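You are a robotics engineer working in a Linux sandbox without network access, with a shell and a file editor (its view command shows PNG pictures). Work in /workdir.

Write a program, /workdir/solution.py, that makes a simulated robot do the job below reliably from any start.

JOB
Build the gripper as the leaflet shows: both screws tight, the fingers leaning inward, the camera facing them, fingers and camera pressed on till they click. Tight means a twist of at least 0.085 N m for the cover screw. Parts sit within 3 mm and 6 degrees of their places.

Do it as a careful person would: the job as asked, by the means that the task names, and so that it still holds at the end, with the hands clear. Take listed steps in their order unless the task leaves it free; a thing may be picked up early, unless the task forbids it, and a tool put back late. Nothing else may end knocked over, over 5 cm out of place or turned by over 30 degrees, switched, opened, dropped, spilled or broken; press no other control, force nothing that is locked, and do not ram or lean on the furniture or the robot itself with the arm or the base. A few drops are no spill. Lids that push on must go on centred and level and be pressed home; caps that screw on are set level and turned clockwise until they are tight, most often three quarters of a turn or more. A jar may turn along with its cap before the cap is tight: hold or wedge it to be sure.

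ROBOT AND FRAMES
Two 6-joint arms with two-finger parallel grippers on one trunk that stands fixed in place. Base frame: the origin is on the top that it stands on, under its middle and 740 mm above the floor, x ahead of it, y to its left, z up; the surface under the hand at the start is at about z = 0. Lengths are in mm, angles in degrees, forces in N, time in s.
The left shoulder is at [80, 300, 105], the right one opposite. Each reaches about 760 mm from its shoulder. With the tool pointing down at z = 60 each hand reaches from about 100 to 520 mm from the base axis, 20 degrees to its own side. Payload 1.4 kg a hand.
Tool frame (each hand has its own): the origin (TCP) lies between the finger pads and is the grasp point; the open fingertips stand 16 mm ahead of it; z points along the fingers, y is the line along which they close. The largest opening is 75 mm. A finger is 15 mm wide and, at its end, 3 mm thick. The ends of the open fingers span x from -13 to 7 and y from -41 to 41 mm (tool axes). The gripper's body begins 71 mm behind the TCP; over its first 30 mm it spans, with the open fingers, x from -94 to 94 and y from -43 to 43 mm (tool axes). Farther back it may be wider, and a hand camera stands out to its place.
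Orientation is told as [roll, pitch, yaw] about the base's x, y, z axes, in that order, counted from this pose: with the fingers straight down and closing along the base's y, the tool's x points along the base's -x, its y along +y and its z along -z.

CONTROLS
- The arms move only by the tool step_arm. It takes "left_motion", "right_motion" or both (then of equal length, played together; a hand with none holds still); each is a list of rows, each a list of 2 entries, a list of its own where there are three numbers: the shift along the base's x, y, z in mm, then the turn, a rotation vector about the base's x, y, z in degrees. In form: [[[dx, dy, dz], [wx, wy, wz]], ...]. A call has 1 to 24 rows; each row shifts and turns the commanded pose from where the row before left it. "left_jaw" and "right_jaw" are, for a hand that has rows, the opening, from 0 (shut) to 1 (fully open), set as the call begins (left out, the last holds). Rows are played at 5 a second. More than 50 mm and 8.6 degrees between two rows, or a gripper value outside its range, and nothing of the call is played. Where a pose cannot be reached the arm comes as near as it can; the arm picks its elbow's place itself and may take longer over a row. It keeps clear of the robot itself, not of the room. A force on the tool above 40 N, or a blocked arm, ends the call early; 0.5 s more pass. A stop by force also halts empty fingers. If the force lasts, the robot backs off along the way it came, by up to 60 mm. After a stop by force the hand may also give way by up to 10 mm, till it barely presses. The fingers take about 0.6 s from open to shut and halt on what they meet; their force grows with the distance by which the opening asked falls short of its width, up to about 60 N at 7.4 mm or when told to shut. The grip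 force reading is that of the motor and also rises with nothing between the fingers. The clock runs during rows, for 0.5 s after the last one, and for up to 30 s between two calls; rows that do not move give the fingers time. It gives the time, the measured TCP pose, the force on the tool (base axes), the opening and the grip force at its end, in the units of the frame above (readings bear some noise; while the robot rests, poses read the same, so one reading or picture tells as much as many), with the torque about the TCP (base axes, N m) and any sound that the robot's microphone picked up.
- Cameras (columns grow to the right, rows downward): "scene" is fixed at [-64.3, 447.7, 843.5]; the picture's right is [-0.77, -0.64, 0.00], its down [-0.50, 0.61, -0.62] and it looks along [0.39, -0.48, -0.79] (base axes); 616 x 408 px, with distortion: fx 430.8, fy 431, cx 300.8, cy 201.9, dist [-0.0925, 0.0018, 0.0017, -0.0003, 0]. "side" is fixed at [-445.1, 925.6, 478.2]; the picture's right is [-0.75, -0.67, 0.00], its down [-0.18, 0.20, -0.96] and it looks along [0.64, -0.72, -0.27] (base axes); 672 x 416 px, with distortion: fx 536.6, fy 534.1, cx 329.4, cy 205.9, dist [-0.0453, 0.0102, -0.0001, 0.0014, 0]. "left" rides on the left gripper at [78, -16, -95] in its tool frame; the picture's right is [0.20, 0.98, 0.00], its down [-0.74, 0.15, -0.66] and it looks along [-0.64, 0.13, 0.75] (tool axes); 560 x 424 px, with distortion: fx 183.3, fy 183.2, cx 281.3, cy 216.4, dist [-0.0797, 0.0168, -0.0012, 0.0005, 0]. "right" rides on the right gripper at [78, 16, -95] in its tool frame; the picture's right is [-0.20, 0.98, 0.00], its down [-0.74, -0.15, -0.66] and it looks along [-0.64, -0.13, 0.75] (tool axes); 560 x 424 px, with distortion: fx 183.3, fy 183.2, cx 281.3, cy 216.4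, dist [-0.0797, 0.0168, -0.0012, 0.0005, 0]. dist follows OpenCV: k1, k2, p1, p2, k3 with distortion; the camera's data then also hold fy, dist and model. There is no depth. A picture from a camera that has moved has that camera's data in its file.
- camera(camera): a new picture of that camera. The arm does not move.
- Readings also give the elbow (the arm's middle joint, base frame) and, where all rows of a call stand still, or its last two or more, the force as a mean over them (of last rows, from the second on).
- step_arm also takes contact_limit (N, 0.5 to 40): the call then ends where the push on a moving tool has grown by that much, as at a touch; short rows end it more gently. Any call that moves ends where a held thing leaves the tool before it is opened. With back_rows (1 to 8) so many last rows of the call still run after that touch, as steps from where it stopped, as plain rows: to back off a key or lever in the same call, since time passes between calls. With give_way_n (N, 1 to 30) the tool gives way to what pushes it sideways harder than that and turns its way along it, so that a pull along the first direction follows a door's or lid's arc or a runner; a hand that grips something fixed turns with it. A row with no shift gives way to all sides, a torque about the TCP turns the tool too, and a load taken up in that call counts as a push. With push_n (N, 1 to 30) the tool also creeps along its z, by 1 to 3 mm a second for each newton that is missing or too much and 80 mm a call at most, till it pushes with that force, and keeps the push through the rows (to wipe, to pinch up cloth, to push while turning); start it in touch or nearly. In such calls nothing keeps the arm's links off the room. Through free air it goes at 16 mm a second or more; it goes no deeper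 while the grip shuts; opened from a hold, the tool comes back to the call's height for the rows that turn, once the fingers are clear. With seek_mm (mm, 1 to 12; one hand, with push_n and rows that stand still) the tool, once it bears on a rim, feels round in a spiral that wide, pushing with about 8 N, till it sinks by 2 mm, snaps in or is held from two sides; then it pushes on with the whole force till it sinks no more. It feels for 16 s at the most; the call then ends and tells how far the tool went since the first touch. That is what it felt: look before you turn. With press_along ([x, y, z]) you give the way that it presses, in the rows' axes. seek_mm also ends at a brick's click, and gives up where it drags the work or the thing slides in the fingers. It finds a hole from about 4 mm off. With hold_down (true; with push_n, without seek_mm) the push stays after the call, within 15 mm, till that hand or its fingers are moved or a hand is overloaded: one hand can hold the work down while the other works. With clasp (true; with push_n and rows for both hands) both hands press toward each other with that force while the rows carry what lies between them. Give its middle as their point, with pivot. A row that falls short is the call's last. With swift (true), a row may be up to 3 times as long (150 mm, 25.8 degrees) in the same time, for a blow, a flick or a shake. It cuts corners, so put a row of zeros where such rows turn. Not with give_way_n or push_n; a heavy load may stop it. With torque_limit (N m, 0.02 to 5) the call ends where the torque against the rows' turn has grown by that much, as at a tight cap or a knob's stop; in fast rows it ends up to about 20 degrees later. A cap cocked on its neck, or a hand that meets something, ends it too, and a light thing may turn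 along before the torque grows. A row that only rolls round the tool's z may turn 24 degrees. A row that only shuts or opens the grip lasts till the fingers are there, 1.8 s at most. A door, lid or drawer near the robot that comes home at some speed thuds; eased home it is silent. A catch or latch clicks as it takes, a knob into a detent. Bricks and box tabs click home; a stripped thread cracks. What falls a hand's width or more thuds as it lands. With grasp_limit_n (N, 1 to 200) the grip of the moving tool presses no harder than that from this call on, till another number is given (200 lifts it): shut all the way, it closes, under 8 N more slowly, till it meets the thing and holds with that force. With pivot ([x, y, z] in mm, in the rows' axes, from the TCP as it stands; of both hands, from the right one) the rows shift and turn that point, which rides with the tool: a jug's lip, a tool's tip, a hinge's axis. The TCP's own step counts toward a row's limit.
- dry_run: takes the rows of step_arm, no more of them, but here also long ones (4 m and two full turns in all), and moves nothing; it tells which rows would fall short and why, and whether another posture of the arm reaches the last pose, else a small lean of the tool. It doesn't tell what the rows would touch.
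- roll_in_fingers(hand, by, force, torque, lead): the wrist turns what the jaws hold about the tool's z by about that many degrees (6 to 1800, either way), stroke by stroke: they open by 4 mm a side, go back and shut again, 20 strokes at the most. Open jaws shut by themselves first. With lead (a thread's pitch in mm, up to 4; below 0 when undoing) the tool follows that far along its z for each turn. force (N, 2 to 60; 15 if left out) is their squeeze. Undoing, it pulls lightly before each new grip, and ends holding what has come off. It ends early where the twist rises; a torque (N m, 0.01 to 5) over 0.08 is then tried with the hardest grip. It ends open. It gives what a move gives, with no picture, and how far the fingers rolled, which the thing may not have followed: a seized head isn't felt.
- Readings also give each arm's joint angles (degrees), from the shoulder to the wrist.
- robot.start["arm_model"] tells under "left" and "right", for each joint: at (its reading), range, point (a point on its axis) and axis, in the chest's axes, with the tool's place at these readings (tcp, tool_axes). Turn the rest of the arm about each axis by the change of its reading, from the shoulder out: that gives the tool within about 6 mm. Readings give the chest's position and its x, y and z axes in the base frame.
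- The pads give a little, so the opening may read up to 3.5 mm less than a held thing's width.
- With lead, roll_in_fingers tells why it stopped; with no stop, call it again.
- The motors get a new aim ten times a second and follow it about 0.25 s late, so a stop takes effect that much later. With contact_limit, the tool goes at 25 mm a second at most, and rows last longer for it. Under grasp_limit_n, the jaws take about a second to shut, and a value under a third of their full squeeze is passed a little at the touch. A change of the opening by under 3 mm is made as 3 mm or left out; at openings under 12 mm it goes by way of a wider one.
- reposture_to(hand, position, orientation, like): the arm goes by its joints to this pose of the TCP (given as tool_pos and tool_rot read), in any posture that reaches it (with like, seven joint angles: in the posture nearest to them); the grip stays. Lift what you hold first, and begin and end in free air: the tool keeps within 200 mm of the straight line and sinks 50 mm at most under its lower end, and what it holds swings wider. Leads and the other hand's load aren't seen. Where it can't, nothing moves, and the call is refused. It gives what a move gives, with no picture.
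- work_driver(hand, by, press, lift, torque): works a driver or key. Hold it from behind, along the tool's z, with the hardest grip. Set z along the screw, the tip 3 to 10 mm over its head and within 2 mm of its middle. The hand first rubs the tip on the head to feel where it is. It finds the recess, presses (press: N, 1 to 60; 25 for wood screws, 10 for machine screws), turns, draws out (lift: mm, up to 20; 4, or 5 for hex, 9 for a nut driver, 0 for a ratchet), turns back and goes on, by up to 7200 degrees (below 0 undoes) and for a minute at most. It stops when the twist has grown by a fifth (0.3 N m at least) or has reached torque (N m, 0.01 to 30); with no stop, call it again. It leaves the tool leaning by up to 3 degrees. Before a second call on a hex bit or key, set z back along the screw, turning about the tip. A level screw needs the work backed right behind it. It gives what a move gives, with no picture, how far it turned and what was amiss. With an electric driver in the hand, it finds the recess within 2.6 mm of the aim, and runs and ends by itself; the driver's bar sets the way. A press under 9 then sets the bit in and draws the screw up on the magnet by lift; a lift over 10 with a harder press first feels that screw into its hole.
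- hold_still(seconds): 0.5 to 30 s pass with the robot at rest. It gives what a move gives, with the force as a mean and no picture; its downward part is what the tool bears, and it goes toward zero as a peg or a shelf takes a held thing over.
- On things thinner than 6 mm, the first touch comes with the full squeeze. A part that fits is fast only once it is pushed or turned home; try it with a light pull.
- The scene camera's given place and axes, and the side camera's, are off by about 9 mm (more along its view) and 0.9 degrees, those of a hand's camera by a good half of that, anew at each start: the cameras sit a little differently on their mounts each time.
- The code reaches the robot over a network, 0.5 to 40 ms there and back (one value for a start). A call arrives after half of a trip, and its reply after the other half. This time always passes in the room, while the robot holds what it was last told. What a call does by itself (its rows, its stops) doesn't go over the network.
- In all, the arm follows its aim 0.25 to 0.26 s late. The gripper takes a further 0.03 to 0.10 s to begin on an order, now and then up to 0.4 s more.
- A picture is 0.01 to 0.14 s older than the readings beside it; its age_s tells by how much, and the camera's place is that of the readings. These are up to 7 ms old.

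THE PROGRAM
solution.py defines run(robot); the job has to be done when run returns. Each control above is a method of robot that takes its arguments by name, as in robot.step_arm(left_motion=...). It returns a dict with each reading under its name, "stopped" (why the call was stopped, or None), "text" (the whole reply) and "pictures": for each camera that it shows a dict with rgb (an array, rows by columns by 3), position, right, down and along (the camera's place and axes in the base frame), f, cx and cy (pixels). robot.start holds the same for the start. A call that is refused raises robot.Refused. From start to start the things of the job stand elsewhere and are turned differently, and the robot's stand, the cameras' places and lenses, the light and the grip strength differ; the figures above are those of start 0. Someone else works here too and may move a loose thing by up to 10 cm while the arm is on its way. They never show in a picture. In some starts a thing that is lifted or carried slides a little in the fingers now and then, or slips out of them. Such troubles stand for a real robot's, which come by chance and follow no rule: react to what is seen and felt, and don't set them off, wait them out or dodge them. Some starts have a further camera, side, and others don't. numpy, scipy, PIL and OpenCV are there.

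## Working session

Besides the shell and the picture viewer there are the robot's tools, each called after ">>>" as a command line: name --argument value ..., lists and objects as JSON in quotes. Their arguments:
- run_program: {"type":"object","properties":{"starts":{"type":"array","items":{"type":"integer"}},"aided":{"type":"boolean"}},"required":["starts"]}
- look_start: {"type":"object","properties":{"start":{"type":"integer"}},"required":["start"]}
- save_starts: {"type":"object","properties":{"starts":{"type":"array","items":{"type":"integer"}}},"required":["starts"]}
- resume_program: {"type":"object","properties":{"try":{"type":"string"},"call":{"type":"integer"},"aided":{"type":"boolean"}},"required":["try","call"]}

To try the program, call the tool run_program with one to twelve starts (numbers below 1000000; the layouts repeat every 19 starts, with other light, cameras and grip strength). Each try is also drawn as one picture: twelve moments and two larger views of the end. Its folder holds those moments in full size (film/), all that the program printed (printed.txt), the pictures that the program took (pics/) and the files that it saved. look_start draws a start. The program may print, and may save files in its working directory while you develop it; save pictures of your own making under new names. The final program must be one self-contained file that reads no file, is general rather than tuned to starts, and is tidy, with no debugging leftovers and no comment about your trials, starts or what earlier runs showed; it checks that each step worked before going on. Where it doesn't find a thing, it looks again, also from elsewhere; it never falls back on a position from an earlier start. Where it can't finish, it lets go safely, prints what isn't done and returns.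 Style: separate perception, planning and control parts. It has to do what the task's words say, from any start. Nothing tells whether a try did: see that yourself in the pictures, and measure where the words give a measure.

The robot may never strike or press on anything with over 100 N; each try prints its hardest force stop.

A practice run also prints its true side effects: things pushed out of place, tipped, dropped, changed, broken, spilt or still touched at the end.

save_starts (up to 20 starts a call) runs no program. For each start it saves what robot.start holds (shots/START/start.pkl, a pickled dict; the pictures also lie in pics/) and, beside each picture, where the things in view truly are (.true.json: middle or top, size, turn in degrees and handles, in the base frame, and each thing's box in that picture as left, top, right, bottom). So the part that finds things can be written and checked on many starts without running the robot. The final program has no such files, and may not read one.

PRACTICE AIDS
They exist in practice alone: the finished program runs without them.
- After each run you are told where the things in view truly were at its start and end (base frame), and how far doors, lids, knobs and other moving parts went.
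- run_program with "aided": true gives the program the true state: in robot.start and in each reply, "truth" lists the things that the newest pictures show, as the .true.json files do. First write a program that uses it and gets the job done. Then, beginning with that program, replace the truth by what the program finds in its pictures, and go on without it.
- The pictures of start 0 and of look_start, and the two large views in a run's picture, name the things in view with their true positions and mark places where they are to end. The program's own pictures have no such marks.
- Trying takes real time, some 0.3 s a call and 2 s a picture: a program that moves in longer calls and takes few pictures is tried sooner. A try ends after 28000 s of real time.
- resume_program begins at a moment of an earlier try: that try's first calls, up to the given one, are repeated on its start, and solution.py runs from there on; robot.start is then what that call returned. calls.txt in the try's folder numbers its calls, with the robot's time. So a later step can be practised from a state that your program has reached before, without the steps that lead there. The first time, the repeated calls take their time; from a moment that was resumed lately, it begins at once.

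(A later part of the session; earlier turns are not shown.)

```bash
cd /workdir; cat src/e_vision.py src/f_belief.py
```

```text
# ----------------------------------------------------------------------------
# Perception: pictures, and shapes laid over them
# ----------------------------------------------------------------------------

def ramp(value, zero, one):
    return np.clip((value - zero) / (one - zero), 0, 1)


def sample(image, pixels):
    flat = pixels.reshape(-1, 2).astype(np.float32)
    rows = np.pad(flat, ((0, -len(flat) % 1000 or 1000), (0, 0))).reshape(-1, 1000, 2)
    values = cv2.remap(image, rows, None, cv2.INTER_LINEAR, borderMode=cv2.BORDER_REPLICATE)
    return values.reshape((-1,) + image.shape[2:])[:len(flat)].reshape(pixels.shape[:-1] + image.shape[2:])


class Picture:
    """One picture of a hand camera, with the postures and openings that go with it."""

    def __init__(self, data, hand, postures, openings):
        self.hand, self.postures, self.openings = hand, postures, openings
        self.rgb = data["rgb"].astype(np.float32)
        self.size = np.array(self.rgb.shape[1::-1])
        self.focal, self.centre = np.array([data["f"], data["fy"]]), np.array([data["cx"], data["cy"]])
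        self.distortion = data["dist"]
        self.eye = None
        self.view = None
        self._maps = {}

    def project(self, points):
        depth = np.maximum(points[..., 2], 1e-3)
        x, y = np.clip(points[..., 0] / depth, -3, 3), np.clip(points[..., 1] / depth, -3, 3)
        k1, k2, p1, p2, k3 = self.distortion
        r2 = x * x + y * y
        gain = 1 + r2 * (k1 + r2 * (k2 + r2 * k3))
        return self.centre + self.focal * np.stack([x * gain + 2 * p1 * x * y + p2 * (r2 + 2 * x * x),
                                                    y * gain + 2 * p2 * x * y + p1 * (r2 + 2 * y * y)], -1)

    def shows(self, points, border=4):
        pixels = self.project(points)
        return (points[..., 2] > 15) & ((pixels > border) & (pixels < self.size - 1 - border)).all(-1)

    def colour(self, colour):
        """How much each pixel looks like that colour; the hand's own body tells what grey is."""
        if colour not in self._maps:
            smooth = cv2.GaussianBlur(self.rgb, (0, 0), 0.7)
            logs = np.log(smooth + 10)
            height, width = logs.shape[:2]
            body = slice(int(0.91 * height), height - 3), slice(int(0.42 * width), int(0.58 * width))
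            red, blue = (c - np.median(c[body]) for c in (logs[..., 0] - logs[..., 1], logs[..., 2] - logs[..., 1]))
            warmth, tint = 1.96 * red - 3.11 * blue, np.abs(0.85 * red + 0.53 * blue)
            wood = ramp(warmth, 0.45, 0.7) * ramp(warmth, 1.9, 1.6) * ramp(tint, 0.1, 0.06)
            level = smooth[..., 1] / np.median(smooth[..., 1][wood > 0.5] if wood.max() > 0.5 else 140)
            wood *= ramp(level, 0.25, 0.35)
            grey = (1 - wood) * ramp(warmth, 1.2, 0.9) * ramp(warmth, -1.0, -0.6) * ramp(tint, 0.22, 0.14)
            maps = {WOOD: wood, DARK: grey * ramp(level, 0.95, 0.7), PALE: grey * ramp(level, 0.35, 0.55),
                    BLUE: ramp(blue, 0.15, 0.3) * ramp(red, -0.05, -0.15),
                    TEAL: ramp(red, -0.15, -0.35) * ramp(blue + 0.2 * red, 0.15, 0.05),
                    GOLD: ramp(blue, -0.36, -0.5) * ramp(red + 0.3 * blue, 0.25, 0.15),
                    ORANGE: ramp(red, 0.3, 0.45) * ramp(blue, -0.2, -0.32) * ramp(red + 0.3 * blue, 0.15, 0.25),
                    RED: ramp(red, 0.3, 0.5) * ramp(blue, -0.32, -0.2)}
            plain = ramp(np.hypot(red, blue), 0.4, 0.3)
            maps[BLACK] = plain * ramp(level + 0.25 * wood, 0.75, 0.5)
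            maps[DARK] = np.maximum(maps[DARK], plain * ramp(level, 0.4, 0.3))
            self._maps.update({name: value.astype(np.float32) for name, value in maps.items()})
        return self._maps[colour]

    def slopes(self):
        """The squared colour gradients xx, xy and yy."""
        if "slopes" not in self._maps:
            smooth = cv2.GaussianBlur(self.rgb, (0, 0), 0.9)
            gx, gy = cv2.Sobel(smooth, -1, 1, 0) / 8, cv2.Sobel(smooth, -1, 0, 1) / 8
            self._maps["slopes"] = np.dstack([(gx * gx).sum(2), (gx * gy).sum(2), (gy * gy).sum(2)])
        return self._maps["slopes"]

    def own_hand(self):
        """The jaws and the palm, each with its pose as this camera sees it."""
        half = self.openings[self.hand] / 2
        return [(jaw, self.eye @ shift([0, side * half, 0])) for side, jaw in JAWS.items()] + [(PALM, self.eye)]

    def clear(self):
        """Where the hand does not stand in the way."""
        if "clear" not in self._maps:
            covered = np.zeros(self.rgb.shape[:2], np.uint8)
            steps = np.linspace(0, 1, 6)[:, None, None, None]
            for shape, pose in self.own_hand():
                corners = apply(pose, shape.corners)
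                rims = corners + steps * (np.roll(corners, -1, axis=1) - corners)
                for rim in self.project(rims).transpose(1, 2, 0, 3).reshape(len(corners), -1, 2):
                    cv2.fillPoly(covered, [np.clip(rim, -4000, 4000).astype(np.int32)], 1)
            self._maps["clear"] = 1 - cv2.dilate(covered, np.ones((7, 7))).astype(np.float32)
        return self._maps["clear"]


class Outline:
    """The edges of a shape that a picture should show, the shape being posed in the camera's axes."""

    def __init__(self, picture, shape, pose, others=(), most=None):
        self.picture, self.shape = picture, shape
        eye = inv(pose)[:3, 3]
        toward = eye - shape.point
        first, second = (toward * shape.first).sum(1) > 0, (toward * shape.second).sum(1) > 0
        k = np.flatnonzero((first != second) | (first & shape.crease))
        stride = 1 if most is None else len(k) // most + 1
        k = k[::stride]
        k = k[picture.shows(apply(pose, shape.point[k]))]
        k = k[~shape.hides(eye, shape.point[k])]
        self.possible = max(len(k), 1)
        for other, its_pose in others:
            k = k[~other.hides(inv(its_pose)[:3, 3], apply(inv(its_pose) @ pose, shape.point[k]), spare=1.2)]
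        self.index, self.rim = k, (first != second)[k]
        self.point, self.paint = shape.point[k], shape.paint[k]
        self.outward = (shape.first + shape.second)[k]
        self.share = stride * shape.length[k] * np.where(shape.soft[k] & ~self.rim, 0.15, 1)
        self.place(pose)

    def place(self, pose):
        self.pose = pose
        self.pixel = self.picture.project(apply(pose, self.point))
        along = self.flow(self.shape.tangent[self.index])
        self.normal = unit(along[:, ::-1] * [-1, 1])
        self.normal *= np.where((self.flow(self.outward) * self.normal).sum(1) < 0, -1, 1)[:, None]
        self.weight = norm(along, axis=1) * self.share

    def flow(self, motion):
        """Pixels moved for a motion of the points, given in the shape's axes."""
        return (self.picture.project(apply(self.pose, self.point + 0.05 * motion)) - self.pixel) / 0.05

    def gradient(self):
        """How a small motion of the shape moves each edge across itself."""
        by_shift = np.stack([(self.flow(axis) * self.normal).sum(1) for axis in np.eye(3)], 1)
        return np.c_[by_shift, np.radians(np.cross(self.point, by_shift))]

    def bias(self):
        """The covariance of what blur and shading may feign: a small shape's distance and tilt above all."""
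        middle = np.average(self.point, 0, self.weight)
        extent = np.average(((self.pixel - np.average(self.pixel, 0, self.weight)) ** 2).sum(1), 0, self.weight) + 10
        ray = middle - inv(self.pose)[:3, 3]
        along = np.outer(ray, ray)
        bias = np.zeros((6, 6))
        bias[:3, :3] = along * (20 / extent) ** 2 + np.eye(3) * (ray @ ray) * (0.15 / self.picture.focal[0]) ** 2
        bias[3:, 3:] = (np.eye(3) - along / (ray @ ray)) * (500 / extent) ** 2 + np.eye(3) * 50 / extent
        return adjoint(shift(middle)) @ bias @ adjoint(shift(middle)).T

    def edge_score(self, moved=0.0):
        xx, xy, yy = np.moveaxis(sample(self.picture.slopes(), self.pixel + moved), -1, 0)
        nx, ny = self.normal.T
        across = np.maximum(xx * nx * nx + 2 * xy * nx * ny + yy * ny * ny, 0)
        across, lengthwise = np.sqrt(across), np.sqrt(np.maximum(xx + yy - across, 0))
        return ((across - lengthwise) / (across + lengthwise + 8)) @ self.weight / (self.weight.sum() + 5)

    def colour_score(self, moved=0.0, gap=1.5, contrast=1.0):
        """The mean of the right colour just inside the rim, less that just outside."""
        total = 0.0
        for paint in np.unique(self.paint[self.rim]):
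            k = self.rim & (self.paint == paint)
            pixels, colour = (self.pixel + moved)[..., k, :], self.picture.colour(paint)
            inside, outside = (sample(colour, pixels + side * gap * self.normal[k]) for side in (-1, 1))
            total = total + (inside - contrast * outside) @ self.weight[k]
        return total / (self.weight[self.rim].sum() + 5)

    def find_edges(self, reach):
        """Distance in pixels to the likeliest edge near each point, and its sharpness."""
        steps = np.arange(-reach - 1, reach + 1.01, 0.5)
        line = self.pixel[:, None] + steps[:, None] * self.normal[:, None]
        beside = 0.7 * (self.normal[:, ::-1] * [1, -1])[:, None]
        profile = sum(cv2.remap(self.picture.rgb, (line + k * beside).astype(np.float32), None, cv2.INTER_CUBIC,
                                borderMode=cv2.BORDER_REPLICATE) for k in (-1, 0, 1)) / 3
        slope = norm(profile[:, 2:] - profile[:, :-2], axis=2) / np.sqrt(3)
        before, middle, after = slope[:, :-2], slope[:, 1:-1], slope[:, 2:]
        steps = steps[2:-2]
        merit = ((middle >= before) & (middle > after)) * np.sqrt(middle) * np.exp(-(steps / reach) ** 2)
        best = np.arange(len(merit)), merit.argmax(1)
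        a, b, c = before[best], middle[best], after[best]
        offset = steps[best[1]] + 0.25 * (a - c) / np.minimum(a - 2 * b + c, -1e-6)
        return np.clip(offset, -reach, reach), (merit[best] > 0) * b * b / (b * b + 36)


@dataclass
class Fit:
    """A shape fitted to a picture: its pose, what the edges tell about it, and how well they agree."""
    pose: np.ndarray
    information: np.ndarray
    pull: np.ndarray
    agreement: float
    score: float
    length: float
    bare: float

    @property
    def merit(self):
        return self.agreement * self.score

    @property
    def quality(self):
        """From 0.95 on, the picture can be taken to show the shape there."""
        return self.agreement + min(self.score, 0.45)


EDGE_WEIGHT = 3.0


def best_shift(outline, reach):
    """The pose, moved across the view by up to reach pixels, that suits the picture best."""
    pose = outline.pose
    centre = apply(pose, outline.point).mean(0)
    first = unit(np.cross(EY, centre))
    ways = np.array([first, np.cross(unit(centre), first)]) @ pose[:3, :3]
    flows = np.array([outline.flow(way) for way in ways])
    scale = norm(flows, axis=2).mean(1)
    steps = np.linspace(-reach, reach, 2 * int(min(reach, 14)) + 1)
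    grid = np.stack(np.meshgrid(steps, steps), -1).reshape(-1, 2)
    moved = np.tensordot(grid / scale, flows, 1)
    score = outline.edge_score(moved) + 0.5 * outline.colour_score(moved) - 0.04 * (grid ** 2).sum(1) / reach ** 2
    return pose @ shift(grid[score.argmax()] / scale @ ways)


def fit_shape(picture, shape, expected, doubt, others=(), start=None):
    """Lays a shape on the edges of a picture; doubt is the covariance of its expected pose."""
    pose = expected if start is None else start
    outline = Outline(picture, shape, pose, others, most=250)
    if outline.weight.sum() < 15:
        return None
    slope = outline.gradient()
    reach = 3 * np.sqrt(np.percentile(((slope @ doubt) * slope).sum(1), 75))
    if reach > 2:
        pose = best_shift(outline, min(reach, 28))
    stiffness = np.linalg.inv(doubt + 1e-6 * np.eye(6))
    reaches = [5, 4, 3] * int(reach > 6) + [3, 2.5] * int(reach > 2) + [2, 2, 1.5, 1.5]
    for turn, reach in enumerate(reaches):
        if turn % 3 == 0:
            outline = Outline(picture, shape, pose, others)
            if outline.weight.sum() < 15:
                return None
        outline.place(pose)
        offset, sharpness = outline.find_edges(reach)
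        slope, step, away = outline.gradient(), np.zeros(6), as_step(inv(expected) @ pose)
        for _ in range(4):
            miss = offset - slope @ step
            weight = EDGE_WEIGHT * outline.weight * sharpness / (1 + (miss / (0.3 * reach)) ** 2) ** 2
            information = (slope * weight[:, None]).T @ slope
            step = np.linalg.solve(information + stiffness, slope.T @ (weight * offset) - stiffness @ away)
        pose = pose @ nudge(step)
    miss = offset - slope @ step
    outline.place(pose)
    length = outline.weight.sum()
    agreement = (outline.weight * ramp(sharpness, 0.05, 0.3) * ramp(np.abs(miss), 0.8, 0.4)).sum() / length
    score = outline.edge_score() + 0.5 * outline.colour_score()
    trust = np.linalg.inv(np.eye(6) * (1 + weight.sum() / 600) + information @ outline.bias())
    return Fit(pose, trust @ information, trust @ slope.T @ (weight * miss), agreement, score, length,
               len(outline.index) / outline.possible)


# ----------------------------------------------------------------------------
# Perception: where the hands, their cameras and the things truly are
# ----------------------------------------------------------------------------

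HANDS = ("left", "right")


def read_pose(reading, hand):
    axes = Rotation.from_euler("xyz", reading[hand + "_tool_rot"], degrees=True).as_matrix()
    return frame(axes @ TOOL_DOWN, reading[hand + "_tool_pos"])


def camera_pose(data):
    return frame(orthonormal(np.array([data["right"], data["down"], data["along"]]).T), data["position"])


def spread(*sigmas):
    return np.diag(np.square(np.array(sigmas, float)))


def level_spread(kind, pose, *sigmas):
    """The covariance of a thing's pose, given for its middle along and about the level and the upright axes."""
    into = adjoint(frame(pose[:3, :3].T, kind.shape.middle))
    return into @ spread(*sigmas) @ into.T


@dataclass(eq=False)
class Thing:
    """Its pose is in the base frame, or in the tool frame while a hand holds it. It is clear if no other pose looks much the same."""
    kind: "Kind"
    pose: np.ndarray
    rows: slice
    hand: str = None
    fitted: bool = False
    clear: bool = True

    @property
    def points(self):
        """A few points spread over it."""
        points = self.kind.shape.point
        return apply(self.pose, points[::len(points) // 24 + 1])

    @property
    def middle(self):
        return apply(self.pose, self.kind.shape.middle)

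    @property
    def up(self):
        return self.pose[2, :3]


class Belief:
    """A Kalman filter over the arms' errors, the cameras' mounts and the things' poses.

    An arm's errors are its joints' offsets, their play, and the misplacement of its foot.
    """
    SAG = [0, 0.85, -1.7, 1.5, 0, 0] + [0] * 6 + [0, 0, -6, 0, -0.85, 0]
    OFFSET = [0.5, 0.35, 0.5, 2.5, 1.2, 2.5]
    PLAY = [0.1, 0.03, 0.03, 0.06, 0.06, 0.07]
    FADE = [0.5, 15, 15, 15, 10, 5]
    FOOT = [12, 4, 2.5, 0.3, 0.3, 0.01]

    def __init__(self, start):
        chest = shift(start["chest position"])
        self.chains = {hand: Chain(start["arm_model"][hand], chest) for hand in HANDS}
        self.mounts = {hand: inv(read_pose(start, hand)) @ camera_pose(start["pictures"][hand]) for hand in HANDS}
        self.errors = {hand: np.array(self.SAG) for hand in HANDS}
        self.last = {hand: self.posture(start, hand) for hand in HANDS}
        self.things = []
        self.cov = np.zeros((0, 0))
        self.arm_rows = {hand: self._grow(spread(*self.OFFSET, *self.PLAY, *self.FOOT)) for hand in HANDS}
        self.mount_rows = {hand: self._grow(spread(4, 4, 6, 0.3, 0.3, 0.3)) for hand in HANDS}
        for hand in HANDS:
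            self.absorb(partial(self.tool, hand, self.last[hand]), read_pose(start, hand), spread(0.4, 0.4, 0.3, 0, 0, 0))

    def _grow(self, block):
        size = len(self.cov)
        self.cov = np.pad(self.cov, (0, len(block)))
        self.cov[size:, size:] = block
        return slice(size, len(self.cov))

    def posture(self, reading, hand):
        """The joint angles that give the pose as it is read."""
        angles = np.array(reading[hand + "_joint angles"])[JOINTS]
        return self.chains[hand].solve(read_pose(reading, hand), angles)[0][0]

    def add(self, kind, pose, doubt):
        self.things.append(Thing(kind, pose, self._grow(doubt)))
        return self.things[-1]

    def reset(self, thing, pose, doubt, hand=None):
        self.cov[thing.rows], self.cov[:, thing.rows] = 0, 0
        self.cov[thing.rows, thing.rows] = doubt
        thing.pose, thing.hand = pose, hand

    def loosen(self, thing, doubt):
        self.cov[thing.rows, thing.rows] += doubt

    def relabel(self, thing, turn):
        """Gives a thing other axes, in which it looks the same."""
        into = adjoint(inv(turn))
        thing.pose = thing.pose @ turn
        self.cov[thing.rows] = into @ self.cov[thing.rows]
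        self.cov[:, thing.rows] = self.cov[:, thing.rows] @ into.T

    def moved(self, hand, posture):
        """Lets the play of the joints fade as the arm moves on."""
        kept = np.exp(-norm(posture - self.last[hand]) / np.array(self.FADE))
        rows = np.arange(6, 12) + self.arm_rows[hand].start
        self.errors[hand][6:12] *= kept
        self.cov[rows] *= kept[:, None]
        self.cov[:, rows] *= kept
        self.cov[rows, rows] += (1 - kept ** 2) * np.square(self.PLAY)
        self.last[hand] = posture

    def arm(self, hand):
        """The arm as it truly moves for given readings of its joints."""
        chain, errors = self.chains[hand], self.errors[hand]
        return chain.corrected(shift(chain.foot) @ nudge(errors[12:]) @ shift(-chain.foot), errors[:6] + errors[6:12])

    def tool(self, hand, posture):
        """The tool's true pose, and how that depends on what the filter holds."""
        arm = self.arm(hand)
        tool = arm.pose(posture)
        by_joint = (arm.rates(posture, tool[:3, 3]).reshape(6, 2, 3) @ tool[:3, :3]).reshape(6, 6).T
        slope = np.zeros((6, len(self.cov)))
        slope[:, self.arm_rows[hand]] = np.hstack([by_joint, by_joint, adjoint(inv(tool) @ shift(arm.foot))])
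        return tool, slope

    def camera(self, hand, posture):
        tool, slope = self.tool(hand, posture)
        slope = adjoint(inv(self.mounts[hand])) @ slope
        slope[:, self.mount_rows[hand]] += np.eye(6)
        return tool @ self.mounts[hand], slope

    def located(self, thing, postures):
        pose, slope = thing.pose, np.zeros((6, len(self.cov)))
        if thing.hand:
            tool, slope = self.tool(thing.hand, postures[thing.hand])
            pose, slope = tool @ thing.pose, adjoint(inv(thing.pose)) @ slope
        slope[:, thing.rows] += np.eye(6)
        return pose, slope

    def relative(self, thing, other, postures):
        """The thing's pose in the other's axes."""
        (pose, slope), (base, by_base) = self.located(thing, postures), self.located(other, postures)
        pose = inv(base) @ pose
        return pose, slope - adjoint(inv(pose)) @ by_base

    def hand_over(self, thing, hand, postures):
        """From now on the thing goes with that hand, or with the table if there is none."""
        pose, slope = self.located(thing, postures)
        if hand:
            tool, by_tool = self.tool(hand, postures[hand])
            pose = inv(tool) @ pose
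            slope = slope - adjoint(inv(pose)) @ by_tool
        link = slope @ self.cov
        self.cov[thing.rows], self.cov[:, thing.rows] = link, link.T
        self.cov[thing.rows, thing.rows] = link @ slope.T
        thing.pose, thing.hand = pose, hand

    def seen(self, thing, picture):
        """The thing's pose in the camera's axes."""
        camera, by_camera = self.camera(picture.hand, picture.postures[picture.hand])
        pose, slope = self.located(thing, picture.postures)
        pose = inv(camera) @ pose
        return pose, slope - adjoint(inv(pose)) @ by_camera

    def seen_hand(self, hand):
        slope = np.zeros((6, len(self.cov)))
        slope[:, self.mount_rows[hand]] = -adjoint(self.mounts[hand])
        return inv(self.mounts[hand]), slope

    def aim(self, picture):
        """Tells a picture where it was taken from."""
        picture.eye = inv(self.mounts[picture.hand])
        picture.view = inv(self.camera(picture.hand, picture.postures[picture.hand])[0])

    def _apply(self, step):
        for hand in HANDS:
            self.errors[hand] = self.errors[hand] + step[self.arm_rows[hand]]
            self.mounts[hand] = self.mounts[hand] @ nudge(step[self.mount_rows[hand]])
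        for thing in self.things:
            thing.pose = thing.pose @ nudge(step[thing.rows])

    def absorb(self, predict, pose, information, pull=np.zeros(6)):
        """Takes in a measured pose; predict gives the expected one and its slope."""
        total = np.zeros(len(self.cov))
        for _ in range(2):
            expected, slope = predict()
            link = self.cov @ slope.T
            gain = link @ np.linalg.inv(np.eye(6) + information @ slope @ link)
            step = gain @ (pull + information @ (as_step(inv(expected) @ pose) + slope @ total))
            self._apply(step - total)
            total = step
        self.cov -= gain @ information @ link.T
        self.cov = (self.cov + self.cov.T) / 2

    def assume(self, predict, pose, sigmas, about=(0, 0, 0)):
        """Takes in that a pose is known, to within sigmas for shifts of a point and turns about it."""
        into = adjoint(shift(np.negative(about)))
        self.absorb(predict, pose, into.T @ np.diag(1 / np.square(sigmas)) @ into)

    def in_hand(self, thing):
        slope = np.zeros((6, len(self.cov)))
        slope[:, thing.rows] = np.eye(6)
        return thing.pose, slope

    def clamp(self, thing, hold):
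        """Takes in that the jaws have centred a part and squared it to their pads."""
        grip = hold.grip
        axes = grip.base @ shift([0, 0, grip.bite / 2])
        if not grip.flat:
            axes[:3, :3] = np.c_[np.cross(axes[:3, 1], EZ), axes[:3, 1], EZ]
        away = as_step(inv(thing.pose @ axes) @ inv(hold.pose) @ axes)
        squared = np.array([0, 1, 0, 1, 0, grip.flat])
        pose = thing.pose @ axes @ nudge(away * squared) @ inv(axes)
        self.loosen(thing, adjoint(axes) @ spread(0.25, 30, 0.25, 30, 0.5, 30 if grip.flat else 1.5) @ adjoint(axes).T)
        into = adjoint(inv(axes))
        self.absorb(partial(self.in_hand, thing), pose, into.T @ np.diag(squared * 25.0) @ into)

    def surprise(self, predict, pose, information):
        """By how many standard deviations a measured pose misses the expected one."""
        expected, slope = predict()
        miss = as_step(inv(expected) @ pose)
        return np.sqrt(miss @ np.linalg.solve(np.eye(6) + information @ slope @ self.cov @ slope.T, information @ miss))
```

```bash
cd /workdir; cat src/g_scene.py src/h_clutter.py
```

```text
# ----------------------------------------------------------------------------
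# Perception: finding and following the things on the table
# ----------------------------------------------------------------------------

CELL = 3.0
TABLE = np.stack(np.meshgrid(np.arange(-150, 720, CELL), np.arange(-620, 620, CELL), indexing="ij"), -1)


def on_table(picture, height):
    """The pixels of the table's cells at that height, and how well the picture shows each."""
    points = apply(picture.view, np.dstack([TABLE, np.broadcast_to(height, TABLE.shape[:2])])).astype(np.float32)
    pixels, distance = picture.project(points).astype(np.float32), norm(points, axis=2)
    steepness = (inv(picture.view)[2, 3] - height) / distance
    weight = cv2.remap(picture.clear(), pixels, None, cv2.INTER_NEAREST) * (points[..., 2] > 30)
    return pixels, weight * ramp(steepness, 0.25, 0.6) * np.minimum(1, (280 / distance) ** 2)


def colour_share(pictures, colour, height):
    """For each cell of the table, the share of the views that see that colour there."""
    votes, total = 0, 0.05
    for picture in pictures:
        pixels, weight = on_table(picture, height)
        found, wood = (cv2.remap(picture.colour(c), pixels, None, cv2.INTER_LINEAR) for c in (colour, WOOD))
        votes = votes + weight * found
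        total = total + weight * (0.2 + 0.8 * np.minimum(found + wood, 1))
    return (votes / total).astype(np.float32)


def blurred(cells, radius):
    return cv2.GaussianBlur(cells, (0, 0), max(radius / CELL, 0.5))


def turns_of(kind, step):
    return np.arange(0, kind.period, step) if kind.period else [0.0]


@dataclass
class Sighting:
    """A pose that a thing may have, how well the pictures agree with it, how much of them it explains, and whether no other does."""
    pose: np.ndarray
    merit: float
    evidence: float
    clear: bool = True


AIM_DOUBT = spread(0.5, 0.5, 0.5, 0.3, 0.3, 0.3)


class Scene:
    """What is known of the table, and the ways of learning more from pictures."""

    def __init__(self, start):
        self.belief = Belief(start)
        self.pictures = []

    def all(self, kind):
        return [thing for thing in self.belief.things if thing.kind is kind]

    @property
    def housing(self):
        return self.all(HOUSING)[0]

    def occluders(self, picture, but=None):
        found = picture.own_hand()
        for thing in self.belief.things:
            if thing is not but:
                found.append((thing.kind.shape, self.belief.seen(thing, picture)[0]))
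        return found

    def bared(self, eye, points, but=None):
        """Which of the points no thing on the table hides from there."""
        bare = np.ones(len(points), bool)
        for thing in self.belief.things:
            if thing is not but and not thing.hand:
                into = inv(thing.pose)
                bare &= ~thing.kind.shape.hides(apply(into, eye), apply(into, points), 2)
        return bare

    def see_own_hand(self, picture):
        """Learns how the camera sits on the hand from the fingers that it shows."""
        predict = partial(self.belief.seen_hand, picture.hand)
        expected, slope = predict()
        jaws = Shape.joined([(jaw, shift([0, side * picture.openings[picture.hand] / 2, 0]))
                             for side, jaw in JAWS.items()]).finish(1.5)
        doubt = slope @ self.belief.cov @ slope.T
        starts = [shift([0, 0, depth * np.sqrt(doubt[0, 0] / 25)]) @ expected for depth in (0, -8, 8)]
        fits = [fit_shape(picture, jaws, expected, doubt, [(PALM, start)], start) for start in starts]
        fit = max(filter(None, fits), key=lambda fit: fit.agreement, default=None)
        if fit and fit.agreement > 0.6:
            self.belief.absorb(predict, fit.pose, fit.information, fit.pull)
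        self.belief.aim(picture)
        return fit

    def follow(self, thing, picture, start=None):
        """Takes in what a picture tells of a thing, if it shows it about where it should be."""
        self.belief.moved(picture.hand, picture.postures[picture.hand])
        self.belief.aim(picture)
        if thing.hand:
            start = self.notice_slide(thing, picture)
        predict = partial(self.belief.seen, thing, picture)
        expected, slope = predict()
        fit = fit_shape(picture, thing.kind.shape, expected, slope @ self.belief.cov @ slope.T,
                        self.occluders(picture, thing), start)
        if not fit or fit.quality < 0.95 or (fit.bare < 0.3 and not thing.fitted):
            return None
        if self.belief.surprise(predict, fit.pose, fit.information) > 6:
            return None
        self.belief.absorb(predict, fit.pose, fit.information, fit.pull)
        self.belief.aim(picture)
        return fit

    def seeds(self, kind, pictures, floor, ground=0.0):
        """Places that have this kind's colour and about its size, and around which there is floor."""
        size = kind.shape.high - kind.shape.low
        radius = np.sqrt(size[0] * size[1]) / 2
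        height = ground + (min(0.6 * size[2], 15) if radius < 25 and kind is not POST else 4)
        share = colour_share(pictures, kind.colour, height)
        if kind.colour == PALE and self.all(HOUSING) and kind is not HOUSING:
            share *= self.boxes().gap(np.dstack([TABLE, np.full(TABLE.shape, [4, 0])])) > 0
        merit = blurred(share, 0.55 * radius) - blurred(share, 1.2 * radius + 6)
        merit *= ramp(blurred(floor, radius + 10), 0.1, 0.3)
        peaks = (merit == cv2.dilate(merit, np.ones((7, 7)))) & (merit > 0.07)
        return TABLE[peaks][np.argsort(-merit[peaks])]

    def views_of(self, point, colour, pictures, count=3):
        """The pictures that show that colour at that point best, from different sides."""
        choices = []
        for picture in pictures:
            seen = apply(picture.view, point)
            pixel = picture.project(seen)
            if picture.shows(seen, 12):
                around = pixel + np.mgrid[-4:5, -4:5].reshape(2, -1).T
                shown = sample(picture.clear(), around).mean() * min(1, 0.1 + 8 * sample(picture.colour(colour), around).mean())
                toward = unit(inv(picture.view)[:3, 3] - point)
                choices.append([shown * ramp(toward[2], 0.2, 0.5) / norm(seen), toward, picture])
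        chosen = []
        while len(chosen) < count and choices:
            merit, toward, picture = choices.pop(int(np.argmax([choice[0] for choice in choices])))
            if merit < 1 / 900:
                break
            chosen.append(picture)
            for choice in choices:
                choice[0] *= 0.6 + 0.4 * ramp(norm(choice[1] - toward), 0, 0.6)
        return chosen

    def guesses(self, kind, poses, reach, views, others):
        """Each of the poses slid over the table to where it suits the views best, the best first."""
        step = max(1.2, reach / 8)
        steps = np.arange(-int(reach / step), int(reach / step) + 1) * step
        grid = np.stack(np.meshgrid(steps, steps, indexing="ij"), -1)
        found = []
        for pose in poses:
            total = 0
            for picture in views:
                outline = Outline(picture, kind.shape, picture.view @ pose, others[picture], most=120)
                moved = np.tensordot(grid, [outline.flow(pose[k, :3]) for k in (0, 1)], 1)
                gap = max(1.3, step * picture.focal[0] / norm(outline.pose[:3, 3]))
                score = outline.colour_score(moved, gap) + (outline.edge_score(moved) if step < 2 else 0)
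                total = total + (score + cv2.dilate(score, np.ones((3, 3)))) / 2
            best = np.unravel_index(total.argmax(), total.shape)
            found.append((total[best] / len(views), shift([*grid[best], 0]) @ pose))
        return sorted(found, key=lambda guess: -guess[0])

    def judge(self, kind, pose, views, others, doubts):
        """Fits a guess to all the views, once for each doubt; gives its merit, its weight of evidence and its new pose."""
        for sigmas in doubts:
            doubt = level_spread(kind, pose, *sigmas)
            fits = {view: fit_shape(view, kind.shape, view.view @ pose, doubt, others[view]) for view in views}
            fits = {view: fit for view, fit in fits.items() if fit}
            information, pull = np.linalg.inv(doubt), np.zeros(6)
            for view, fit in fits.items():
                trust = np.linalg.inv(np.eye(6) / max(fit.merit * fit.bare, 1e-3) + fit.information @ AIM_DOUBT)
                information = information + trust @ fit.information
                pull = pull + trust @ (fit.pull + fit.information @ as_step(inv(view.view @ pose) @ fit.pose))
            pose = pose @ nudge(np.linalg.solve(information, pull))
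        merit = sum(fit.merit * fit.bare for fit in fits.values()) / (sum(fit.bare for fit in fits.values()) + 0.3)
        return Sighting(pose, merit, merit * sum(fit.agreement * fit.length for fit in fits.values()) ** 0.4)

    def identify(self, kind, place, pictures, rests, doubts, count=3):
        """The likeliest pose of such a thing, lying in one of the rests near that place."""
        shape, large = kind.shape, kind.shape.radius > 60
        views = self.views_of(place + min(shape.middle[2], 14) * EZ, kind.colour, pictures, count)
        if not views:
            return Sighting(shift(place), 0, 0)
        others = {picture: self.occluders(picture) for picture in views}
        step = 7.5 if large or kind is PINION else 15
        poses = [upright(*place, turn) @ kind.lying(up) for up in rests
                 for turn in (turns_of(kind, step) if abs(up[2]) > 0.99 else range(0, 360, 15))]
        for reach in (30, 30, 10) if large else (30, 8) if kind is POST else (4 + 0.25 * shape.radius,):
            guesses = self.guesses(kind, poses, reach, views, others)
            poses = [pose for _, pose in guesses[:4 + 4 * len(rests)]]
        chosen = []
        for score, pose in guesses:
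            if len(chosen) < 2 + len(rests) and score > max(0.08, 0.6 * guesses[0][0]) and all(
                    kind.unlike(pose, other) > 20 for other in chosen):
                chosen.append(pose)
        found = [self.judge(kind, pose, views, others, doubts) for pose in chosen]
        self.found = found  # dev
        best, *rivals = sorted(found, key=lambda sighting: -sighting.evidence) or [Sighting(shift(place), 0, 0)]
        best.clear = not any(rival.evidence > 0.8 * best.evidence and kind.unlike(rival.pose, best.pose) > 20 for rival in rivals)
        return best

    def housing_fit(self, view, place):
        """The housing as one picture shows it near that place, however far the arm may err."""
        poses = [upright(*place, 0, turn) for turn in turns_of(HOUSING, 7.5)]
        guesses = self.guesses(HOUSING, poses, 30, [view], {view: view.own_hand()})[:3]
        for aside, (_, pose) in itertools.product([(0, 0), *disc(36, sides=6)], guesses):
            start = view.view @ shift([*aside, 0]) @ pose
            fit = fit_shape(view, HOUSING.shape, start, spread(9, 9, 8, 3, 3, 4), view.own_hand())
            if fit and fit.agreement > 0.78 and fit.score > 0.5:
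                return fit
        return None

    def locate_housing(self, hand):
        """Finds the housing in one hand's pictures, which also tells how that arm errs."""
        pictures = [picture for picture in self.pictures if picture.hand == hand]
        seeds = self.seeds(HOUSING, pictures, colour_share(pictures, WOOD, 0))[:3]
        for seed in [known.pose[:2, 3] for known in self.all(HOUSING)] + list(seeds):
            fits = [(view, self.housing_fit(view, seed)) for view in self.views_of(np.array([*seed, 30]), PALE, pictures, 4)]
            fits = sorted(((view, fit) for view, fit in fits if fit), key=lambda entry: -entry[1].score * entry[1].bare)
            log("housing", hand, [(fit.agreement, fit.score) for _, fit in fits])
            if fits and not self.all(HOUSING):
                pose = inv(fits[0][0].view) @ fits[0][1].pose
                self.belief.add(HOUSING, upright(*pose[:2, 3], 0, yaw_of(pose)), spread(30, 30, 0.05, 0.02, 0.02, 5))
            if any(self.follow(self.housing, view, fit.pose) for view, fit in fits):
                for picture in sorted(pictures, key=lambda picture: norm(apply(picture.view, self.housing.pose[:3, 3]))):
                    self.follow(self.housing, picture)
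                for picture in self.pictures:
                    self.belief.aim(picture)
                return True
        return False

    def boxes(self, but=None):
        return Boxes([(thing.pose, *corners) for thing in self.belief.things
                      if not thing.hand and thing is not but for corners in thing.kind.boxes])

    def taken(self, point, margin=3, but=None):
        """Whether a point lies in a known thing on the table."""
        return self.boxes(but).gap(np.array([[*point, margin]]))[0] < 0

    def ground(self, places, bearers):
        """The height of what a thing would lie on at each of the places, if those kinds can bear it."""
        height = np.zeros(places.shape[:-1])
        for thing in self.belief.things:
            if thing.kind in bearers and not thing.hand and thing.up[2] > 0.99:
                local = (places - thing.pose[:2, 3]) @ thing.pose[:2, :2]
                for low, high in thing.kind.boxes:
                    over = ((local > low[:2]) & (local < high[:2])).all(-1) & (np.prod((high - low)[:2]) > 410)
                    height = np.where(over, np.maximum(height, thing.pose[2, 3] + high[2]), height)
        return height

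    def search(self, kind):
        """Adds the things of this kind that stand on the table or on the housing's plate."""
        floor = colour_share(self.pictures, WOOD, 0)
        if kind is SCREW:
            floor[norm(TABLE - self.housing.pose[:2, 3], axis=2) < 100] = 1
        seeds = self.seeds(kind, self.pictures, floor)
        places = [place for place in np.c_[seeds, np.minimum(self.ground(seeds, [HOUSING]), 8)] if not self.taken(place + 3 * EZ, 0)]
        doubt = (4, 4, 1, 0.3, 0.3, 4) if kind.shape.radius > 60 else (1.5, 1.5, 1, 0.3, 0.3, 6)
        found = [self.identify(kind, place, self.pictures, [EZ], [doubt]) for place in places[:40 if kind is SCREW else 8]]
        self.debug = [(round(s.merit, 2), s.pose[:2, 3].round().tolist()) for s in found]
        for sighting in sorted(found, key=lambda sighting: -sighting.merit):
            pose = upright(*sighting.pose[:2, 3], 8 * (sighting.pose[2, 3] > 4), yaw_of(sighting.pose))
            if sighting.merit > (0.12 if kind is PINION else 0.2) and len(self.all(kind)) < kind.count and not self.taken(
                    apply(pose, kind.boxes[0].mean(0)), 0):
                thing = self.belief.add(kind, pose, spread(3, 3, 0.1, 0.1, 0.1, 5))
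                thing.clear = sighting.clear
                for picture in self.views_of(apply(pose, kind.boxes[0].mean(0)), kind.colour, self.pictures, 4):
                    self.follow(thing, picture)

    def bearers(self, kind):
        return [HOUSING] + [other for other in (HOLDER, COVER, RACK) if other is not kind]

    def suspects(self, kind, pictures, cleared):
        """Where a thing of this kind may lie in any way, the likeliest first, apart from the cleared places."""
        ground = self.ground(TABLE, self.bearers(kind))
        seeds = self.seeds(kind, pictures, np.maximum(colour_share(pictures, WOOD, 0), ground > 0), ground)
        places = [place for place in np.c_[seeds, self.ground(seeds, self.bearers(kind))]
                  if not self.taken(place + 3 * EZ, 0) and all(norm(place[:2] - old[:2]) > 15 for old in cleared)]
        doubts = [(3, 3, 3, 10, 10, 8), (1.5, 1.5, 1.5, 5, 5, 4)]
        found = [self.identify(kind, place, pictures, kind.rests, doubts) for place in places[:20 if kind is SCREW else 5]]
        self.debug = [(round(s.merit, 2), s.pose[:3, 3].round().tolist()) for s in sorted(found, key=lambda s: -s.merit)[:4]]
        least = {BLACK: 0.27, DARK: 0.18, PALE: 0.2}.get(kind.colour, 0.04)
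        return sorted((sighting for sighting in found if sighting.merit > least), key=lambda sighting: -sighting.merit)

    def recognise(self, kind, pose, pictures):
        """How a thing lies that is thought to have about that pose, by pictures from close by."""
        place = apply(pose, kind.shape.middle)[:2]
        grounds = np.unique(self.ground(place + np.vstack([[0, 0], disc(12, sides=6)]), self.bearers(kind)).round())
        doubts = [(3, 3, 3, 10, 10, 8), (1.5, 1.5, 1.5, 5, 5, 4), (0.7, 0.7, 0.7, 1.5, 1.5, 1.5)]
        best = self.judge(kind, pose, pictures, {picture: self.occluders(picture) for picture in pictures}, doubts)
        for rests in (kind.rests, directions(30)):
            found = [self.identify(kind, np.r_[place, ground], pictures, rests, doubts, len(pictures)) for ground in grounds]
            best = max(best, *found, key=lambda sighting: sighting.evidence)
            if not 0.1 < best.merit < 0.35:
                break
        return best

    def reconsider(self, thing, pictures):
        """Replaces a thing's pose by what pictures from close by show, if they show such a thing."""
        for picture in pictures:
            self.belief.aim(picture)
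        self.belief.things.remove(thing)
        sighting = self.recognise(thing.kind, thing.pose, pictures)
        self.belief.things.append(thing)
        log("recognised", thing.kind.name, sighting.merit, sighting.clear, sighting.pose[2, :3], apply(sighting.pose, thing.kind.shape.middle))
        if sighting.merit < (0.22 if thing.kind is PINION else 0.3):
            return False
        self.belief.reset(thing, sighting.pose, level_spread(thing.kind, sighting.pose, 2, 2, 2, 3, 3, 3))
        thing.clear = True
        for picture in pictures:
            self.follow(thing, picture)
        return True

    def notice_slide(self, thing, picture):
        """Gives up what is known of how a held thing sits in the fingers, if it has plainly slid."""
        expected, slope = self.belief.seen(thing, picture)
        doubt, others = slope @ self.belief.cov @ slope.T, self.occluders(picture, thing)
        into = adjoint(inv(thing.pose) @ shift([0, 0, 8]))
        slide = into @ spread(4, 0.3, 4, 2, 10, 4) @ into.T
        stayed = fit_shape(picture, thing.kind.shape, expected, doubt, others)
        if stayed and stayed.quality < 1.25:
            starts = [expected @ nudge(into @ [0, 0, 0, 0, turn, 0]) for turn in (0, 12, -12)]
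            slid = [fit_shape(picture, thing.kind.shape, expected, doubt + slide, others, start) for start in starts]
            slid = max(filter(None, slid), key=lambda fit: fit.quality, default=stayed)
            if slid.quality > max(stayed.quality + 0.15, 1.08):
                log("SLID", stayed.quality, slid.quality, as_step(thing.pose @ inv(expected) @ slid.pose @ inv(thing.pose)))
                self.belief.loosen(thing, slide)
                return slid.pose
        return None

    def find_post(self, pictures):
        """The post stands in the holder, on the side of the key with the red handle."""
        def redness(pose):
            top = apply(pose, [62, 0, 100])
            views = self.views_of(top, RED, pictures)
            return sum(sample(view.colour(RED), view.project(apply(view.view, [top])))[0] for view in views)

        holder = self.all(HOLDER)[0].pose
        holder = max((holder, holder @ upright(0, 0, 0, 180)), key=redness)
        self.belief.add(KEY, holder @ shift([62, 0, 4]), spread(2, 2, 1, 1, 1, 5))
        post = self.belief.add(POST, holder @ shift([15, 0, 4.3]), spread(2, 2, 0.3, 0.5, 0.5, 2))
        for picture in self.views_of(apply(post.pose, [0, 0, 60]), PALE, pictures):
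            self.follow(post, picture)


class Clutter:
    """Whatever else stands about: the space through which no picture has shown the table."""
    STEP, TOP = 10.0, 340.0
    CORNER = np.array([-250.0, -750.0, 0.0])
    SIZE = (110, 151, 50)

    def __init__(self, scene):
        cells = self.CORNER + self.STEP * np.stack(np.indices(self.SIZE), -1)
        ground = cells[:, :, 0]
        beside = scene.boxes().gap(np.dstack([ground, np.full(ground.shape[:2], 30)])) < 0
        low = cells[:, :, :25].astype(np.float32)
        free = sum(self.seen_through(scene, picture, low, beside) for picture in scene.pictures) > 0.5
        height = np.where(free.any(2), self.STEP * free.argmax(2), self.TOP)
        for chain in scene.belief.chains.values():
            swept = norm(ground - chain.foot, axis=2) < 380
            height[swept] = np.minimum(height[swept], 130)
        height = ndimage.grey_opening(height, 2)
        height = np.minimum(height, self.leaning(scene, ground, height))
        self.height = np.where(ground[..., 0] > 350, ndimage.grey_closing(height, (1, 11)), height)
        self.distance = self.STEP * ndimage.distance_transform_edt(cells[..., 2] >= self.height[..., None])

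    @staticmethod
    def seen_through(scene, picture, cells, beside):
        """Which cells the picture shows against the table; beside known things, against those too."""
        known = np.zeros(picture.rgb.shape[:2], np.uint8)
        for thing in scene.belief.things:
            for low, high in thing.kind.boxes:
                corners = apply(picture.view @ thing.pose, list(itertools.product(*zip(low - 3, high + 3))))
                if corners[:, 2].min() > 20:
                    cv2.fillConvexPoly(known, cv2.convexHull(picture.project(corners).astype(np.int32)), 1)
        masks = np.dstack([picture.colour(WOOD), np.maximum(picture.colour(WOOD), cv2.dilate(known, np.ones((3, 3))))])
        masks = cv2.erode((cv2.blur(masks * picture.clear()[..., None], (3, 3)) > 0.5).astype(np.uint8), np.ones((3, 3)))
        points = apply(picture.view, cells)
        seen = sample(masks, picture.project(points))
        downward = inv(picture.view)[2, 3] - cells[..., 2] > 0.2 * norm(points, axis=-1)
        return np.where(beside[..., None], seen[..., 1], seen[..., 0]) * picture.shows(points) * downward

    def leaning(self, scene, ground, height):
        """How high the leaflet can be, as it leans away from the robot; what is not pale may be upright."""
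        pale = sample(colour_share(scene.pictures, PALE, 10), (ground[..., 1::-1] - TABLE[0, 0, ::-1]) / CELL)
        pale = ndimage.uniform_filter(pale, (3, 7))
        limit = np.full(height.shape, self.TOP)
        for row in range(1, len(limit) - 2):
            foot = (height[row - 1] < 20) & (pale[row + 2] > 0.5) & (ground[row, :, 0] > 350)
            limit[row] = np.where(foot, 2 * self.STEP, np.minimum(limit[row - 1] + 1.9 * self.STEP, self.TOP))
        return ndimage.maximum_filter(limit * (height >= 20), (1, 3))

    def gap(self, balls):
        places = (balls[..., :3].reshape(-1, 3) - self.CORNER) / self.STEP
        distance = ndimage.map_coordinates(self.distance, places.T, order=1, mode="nearest")
        return distance.reshape(balls.shape[:-1]) - balls[..., 3] - self.STEP
```

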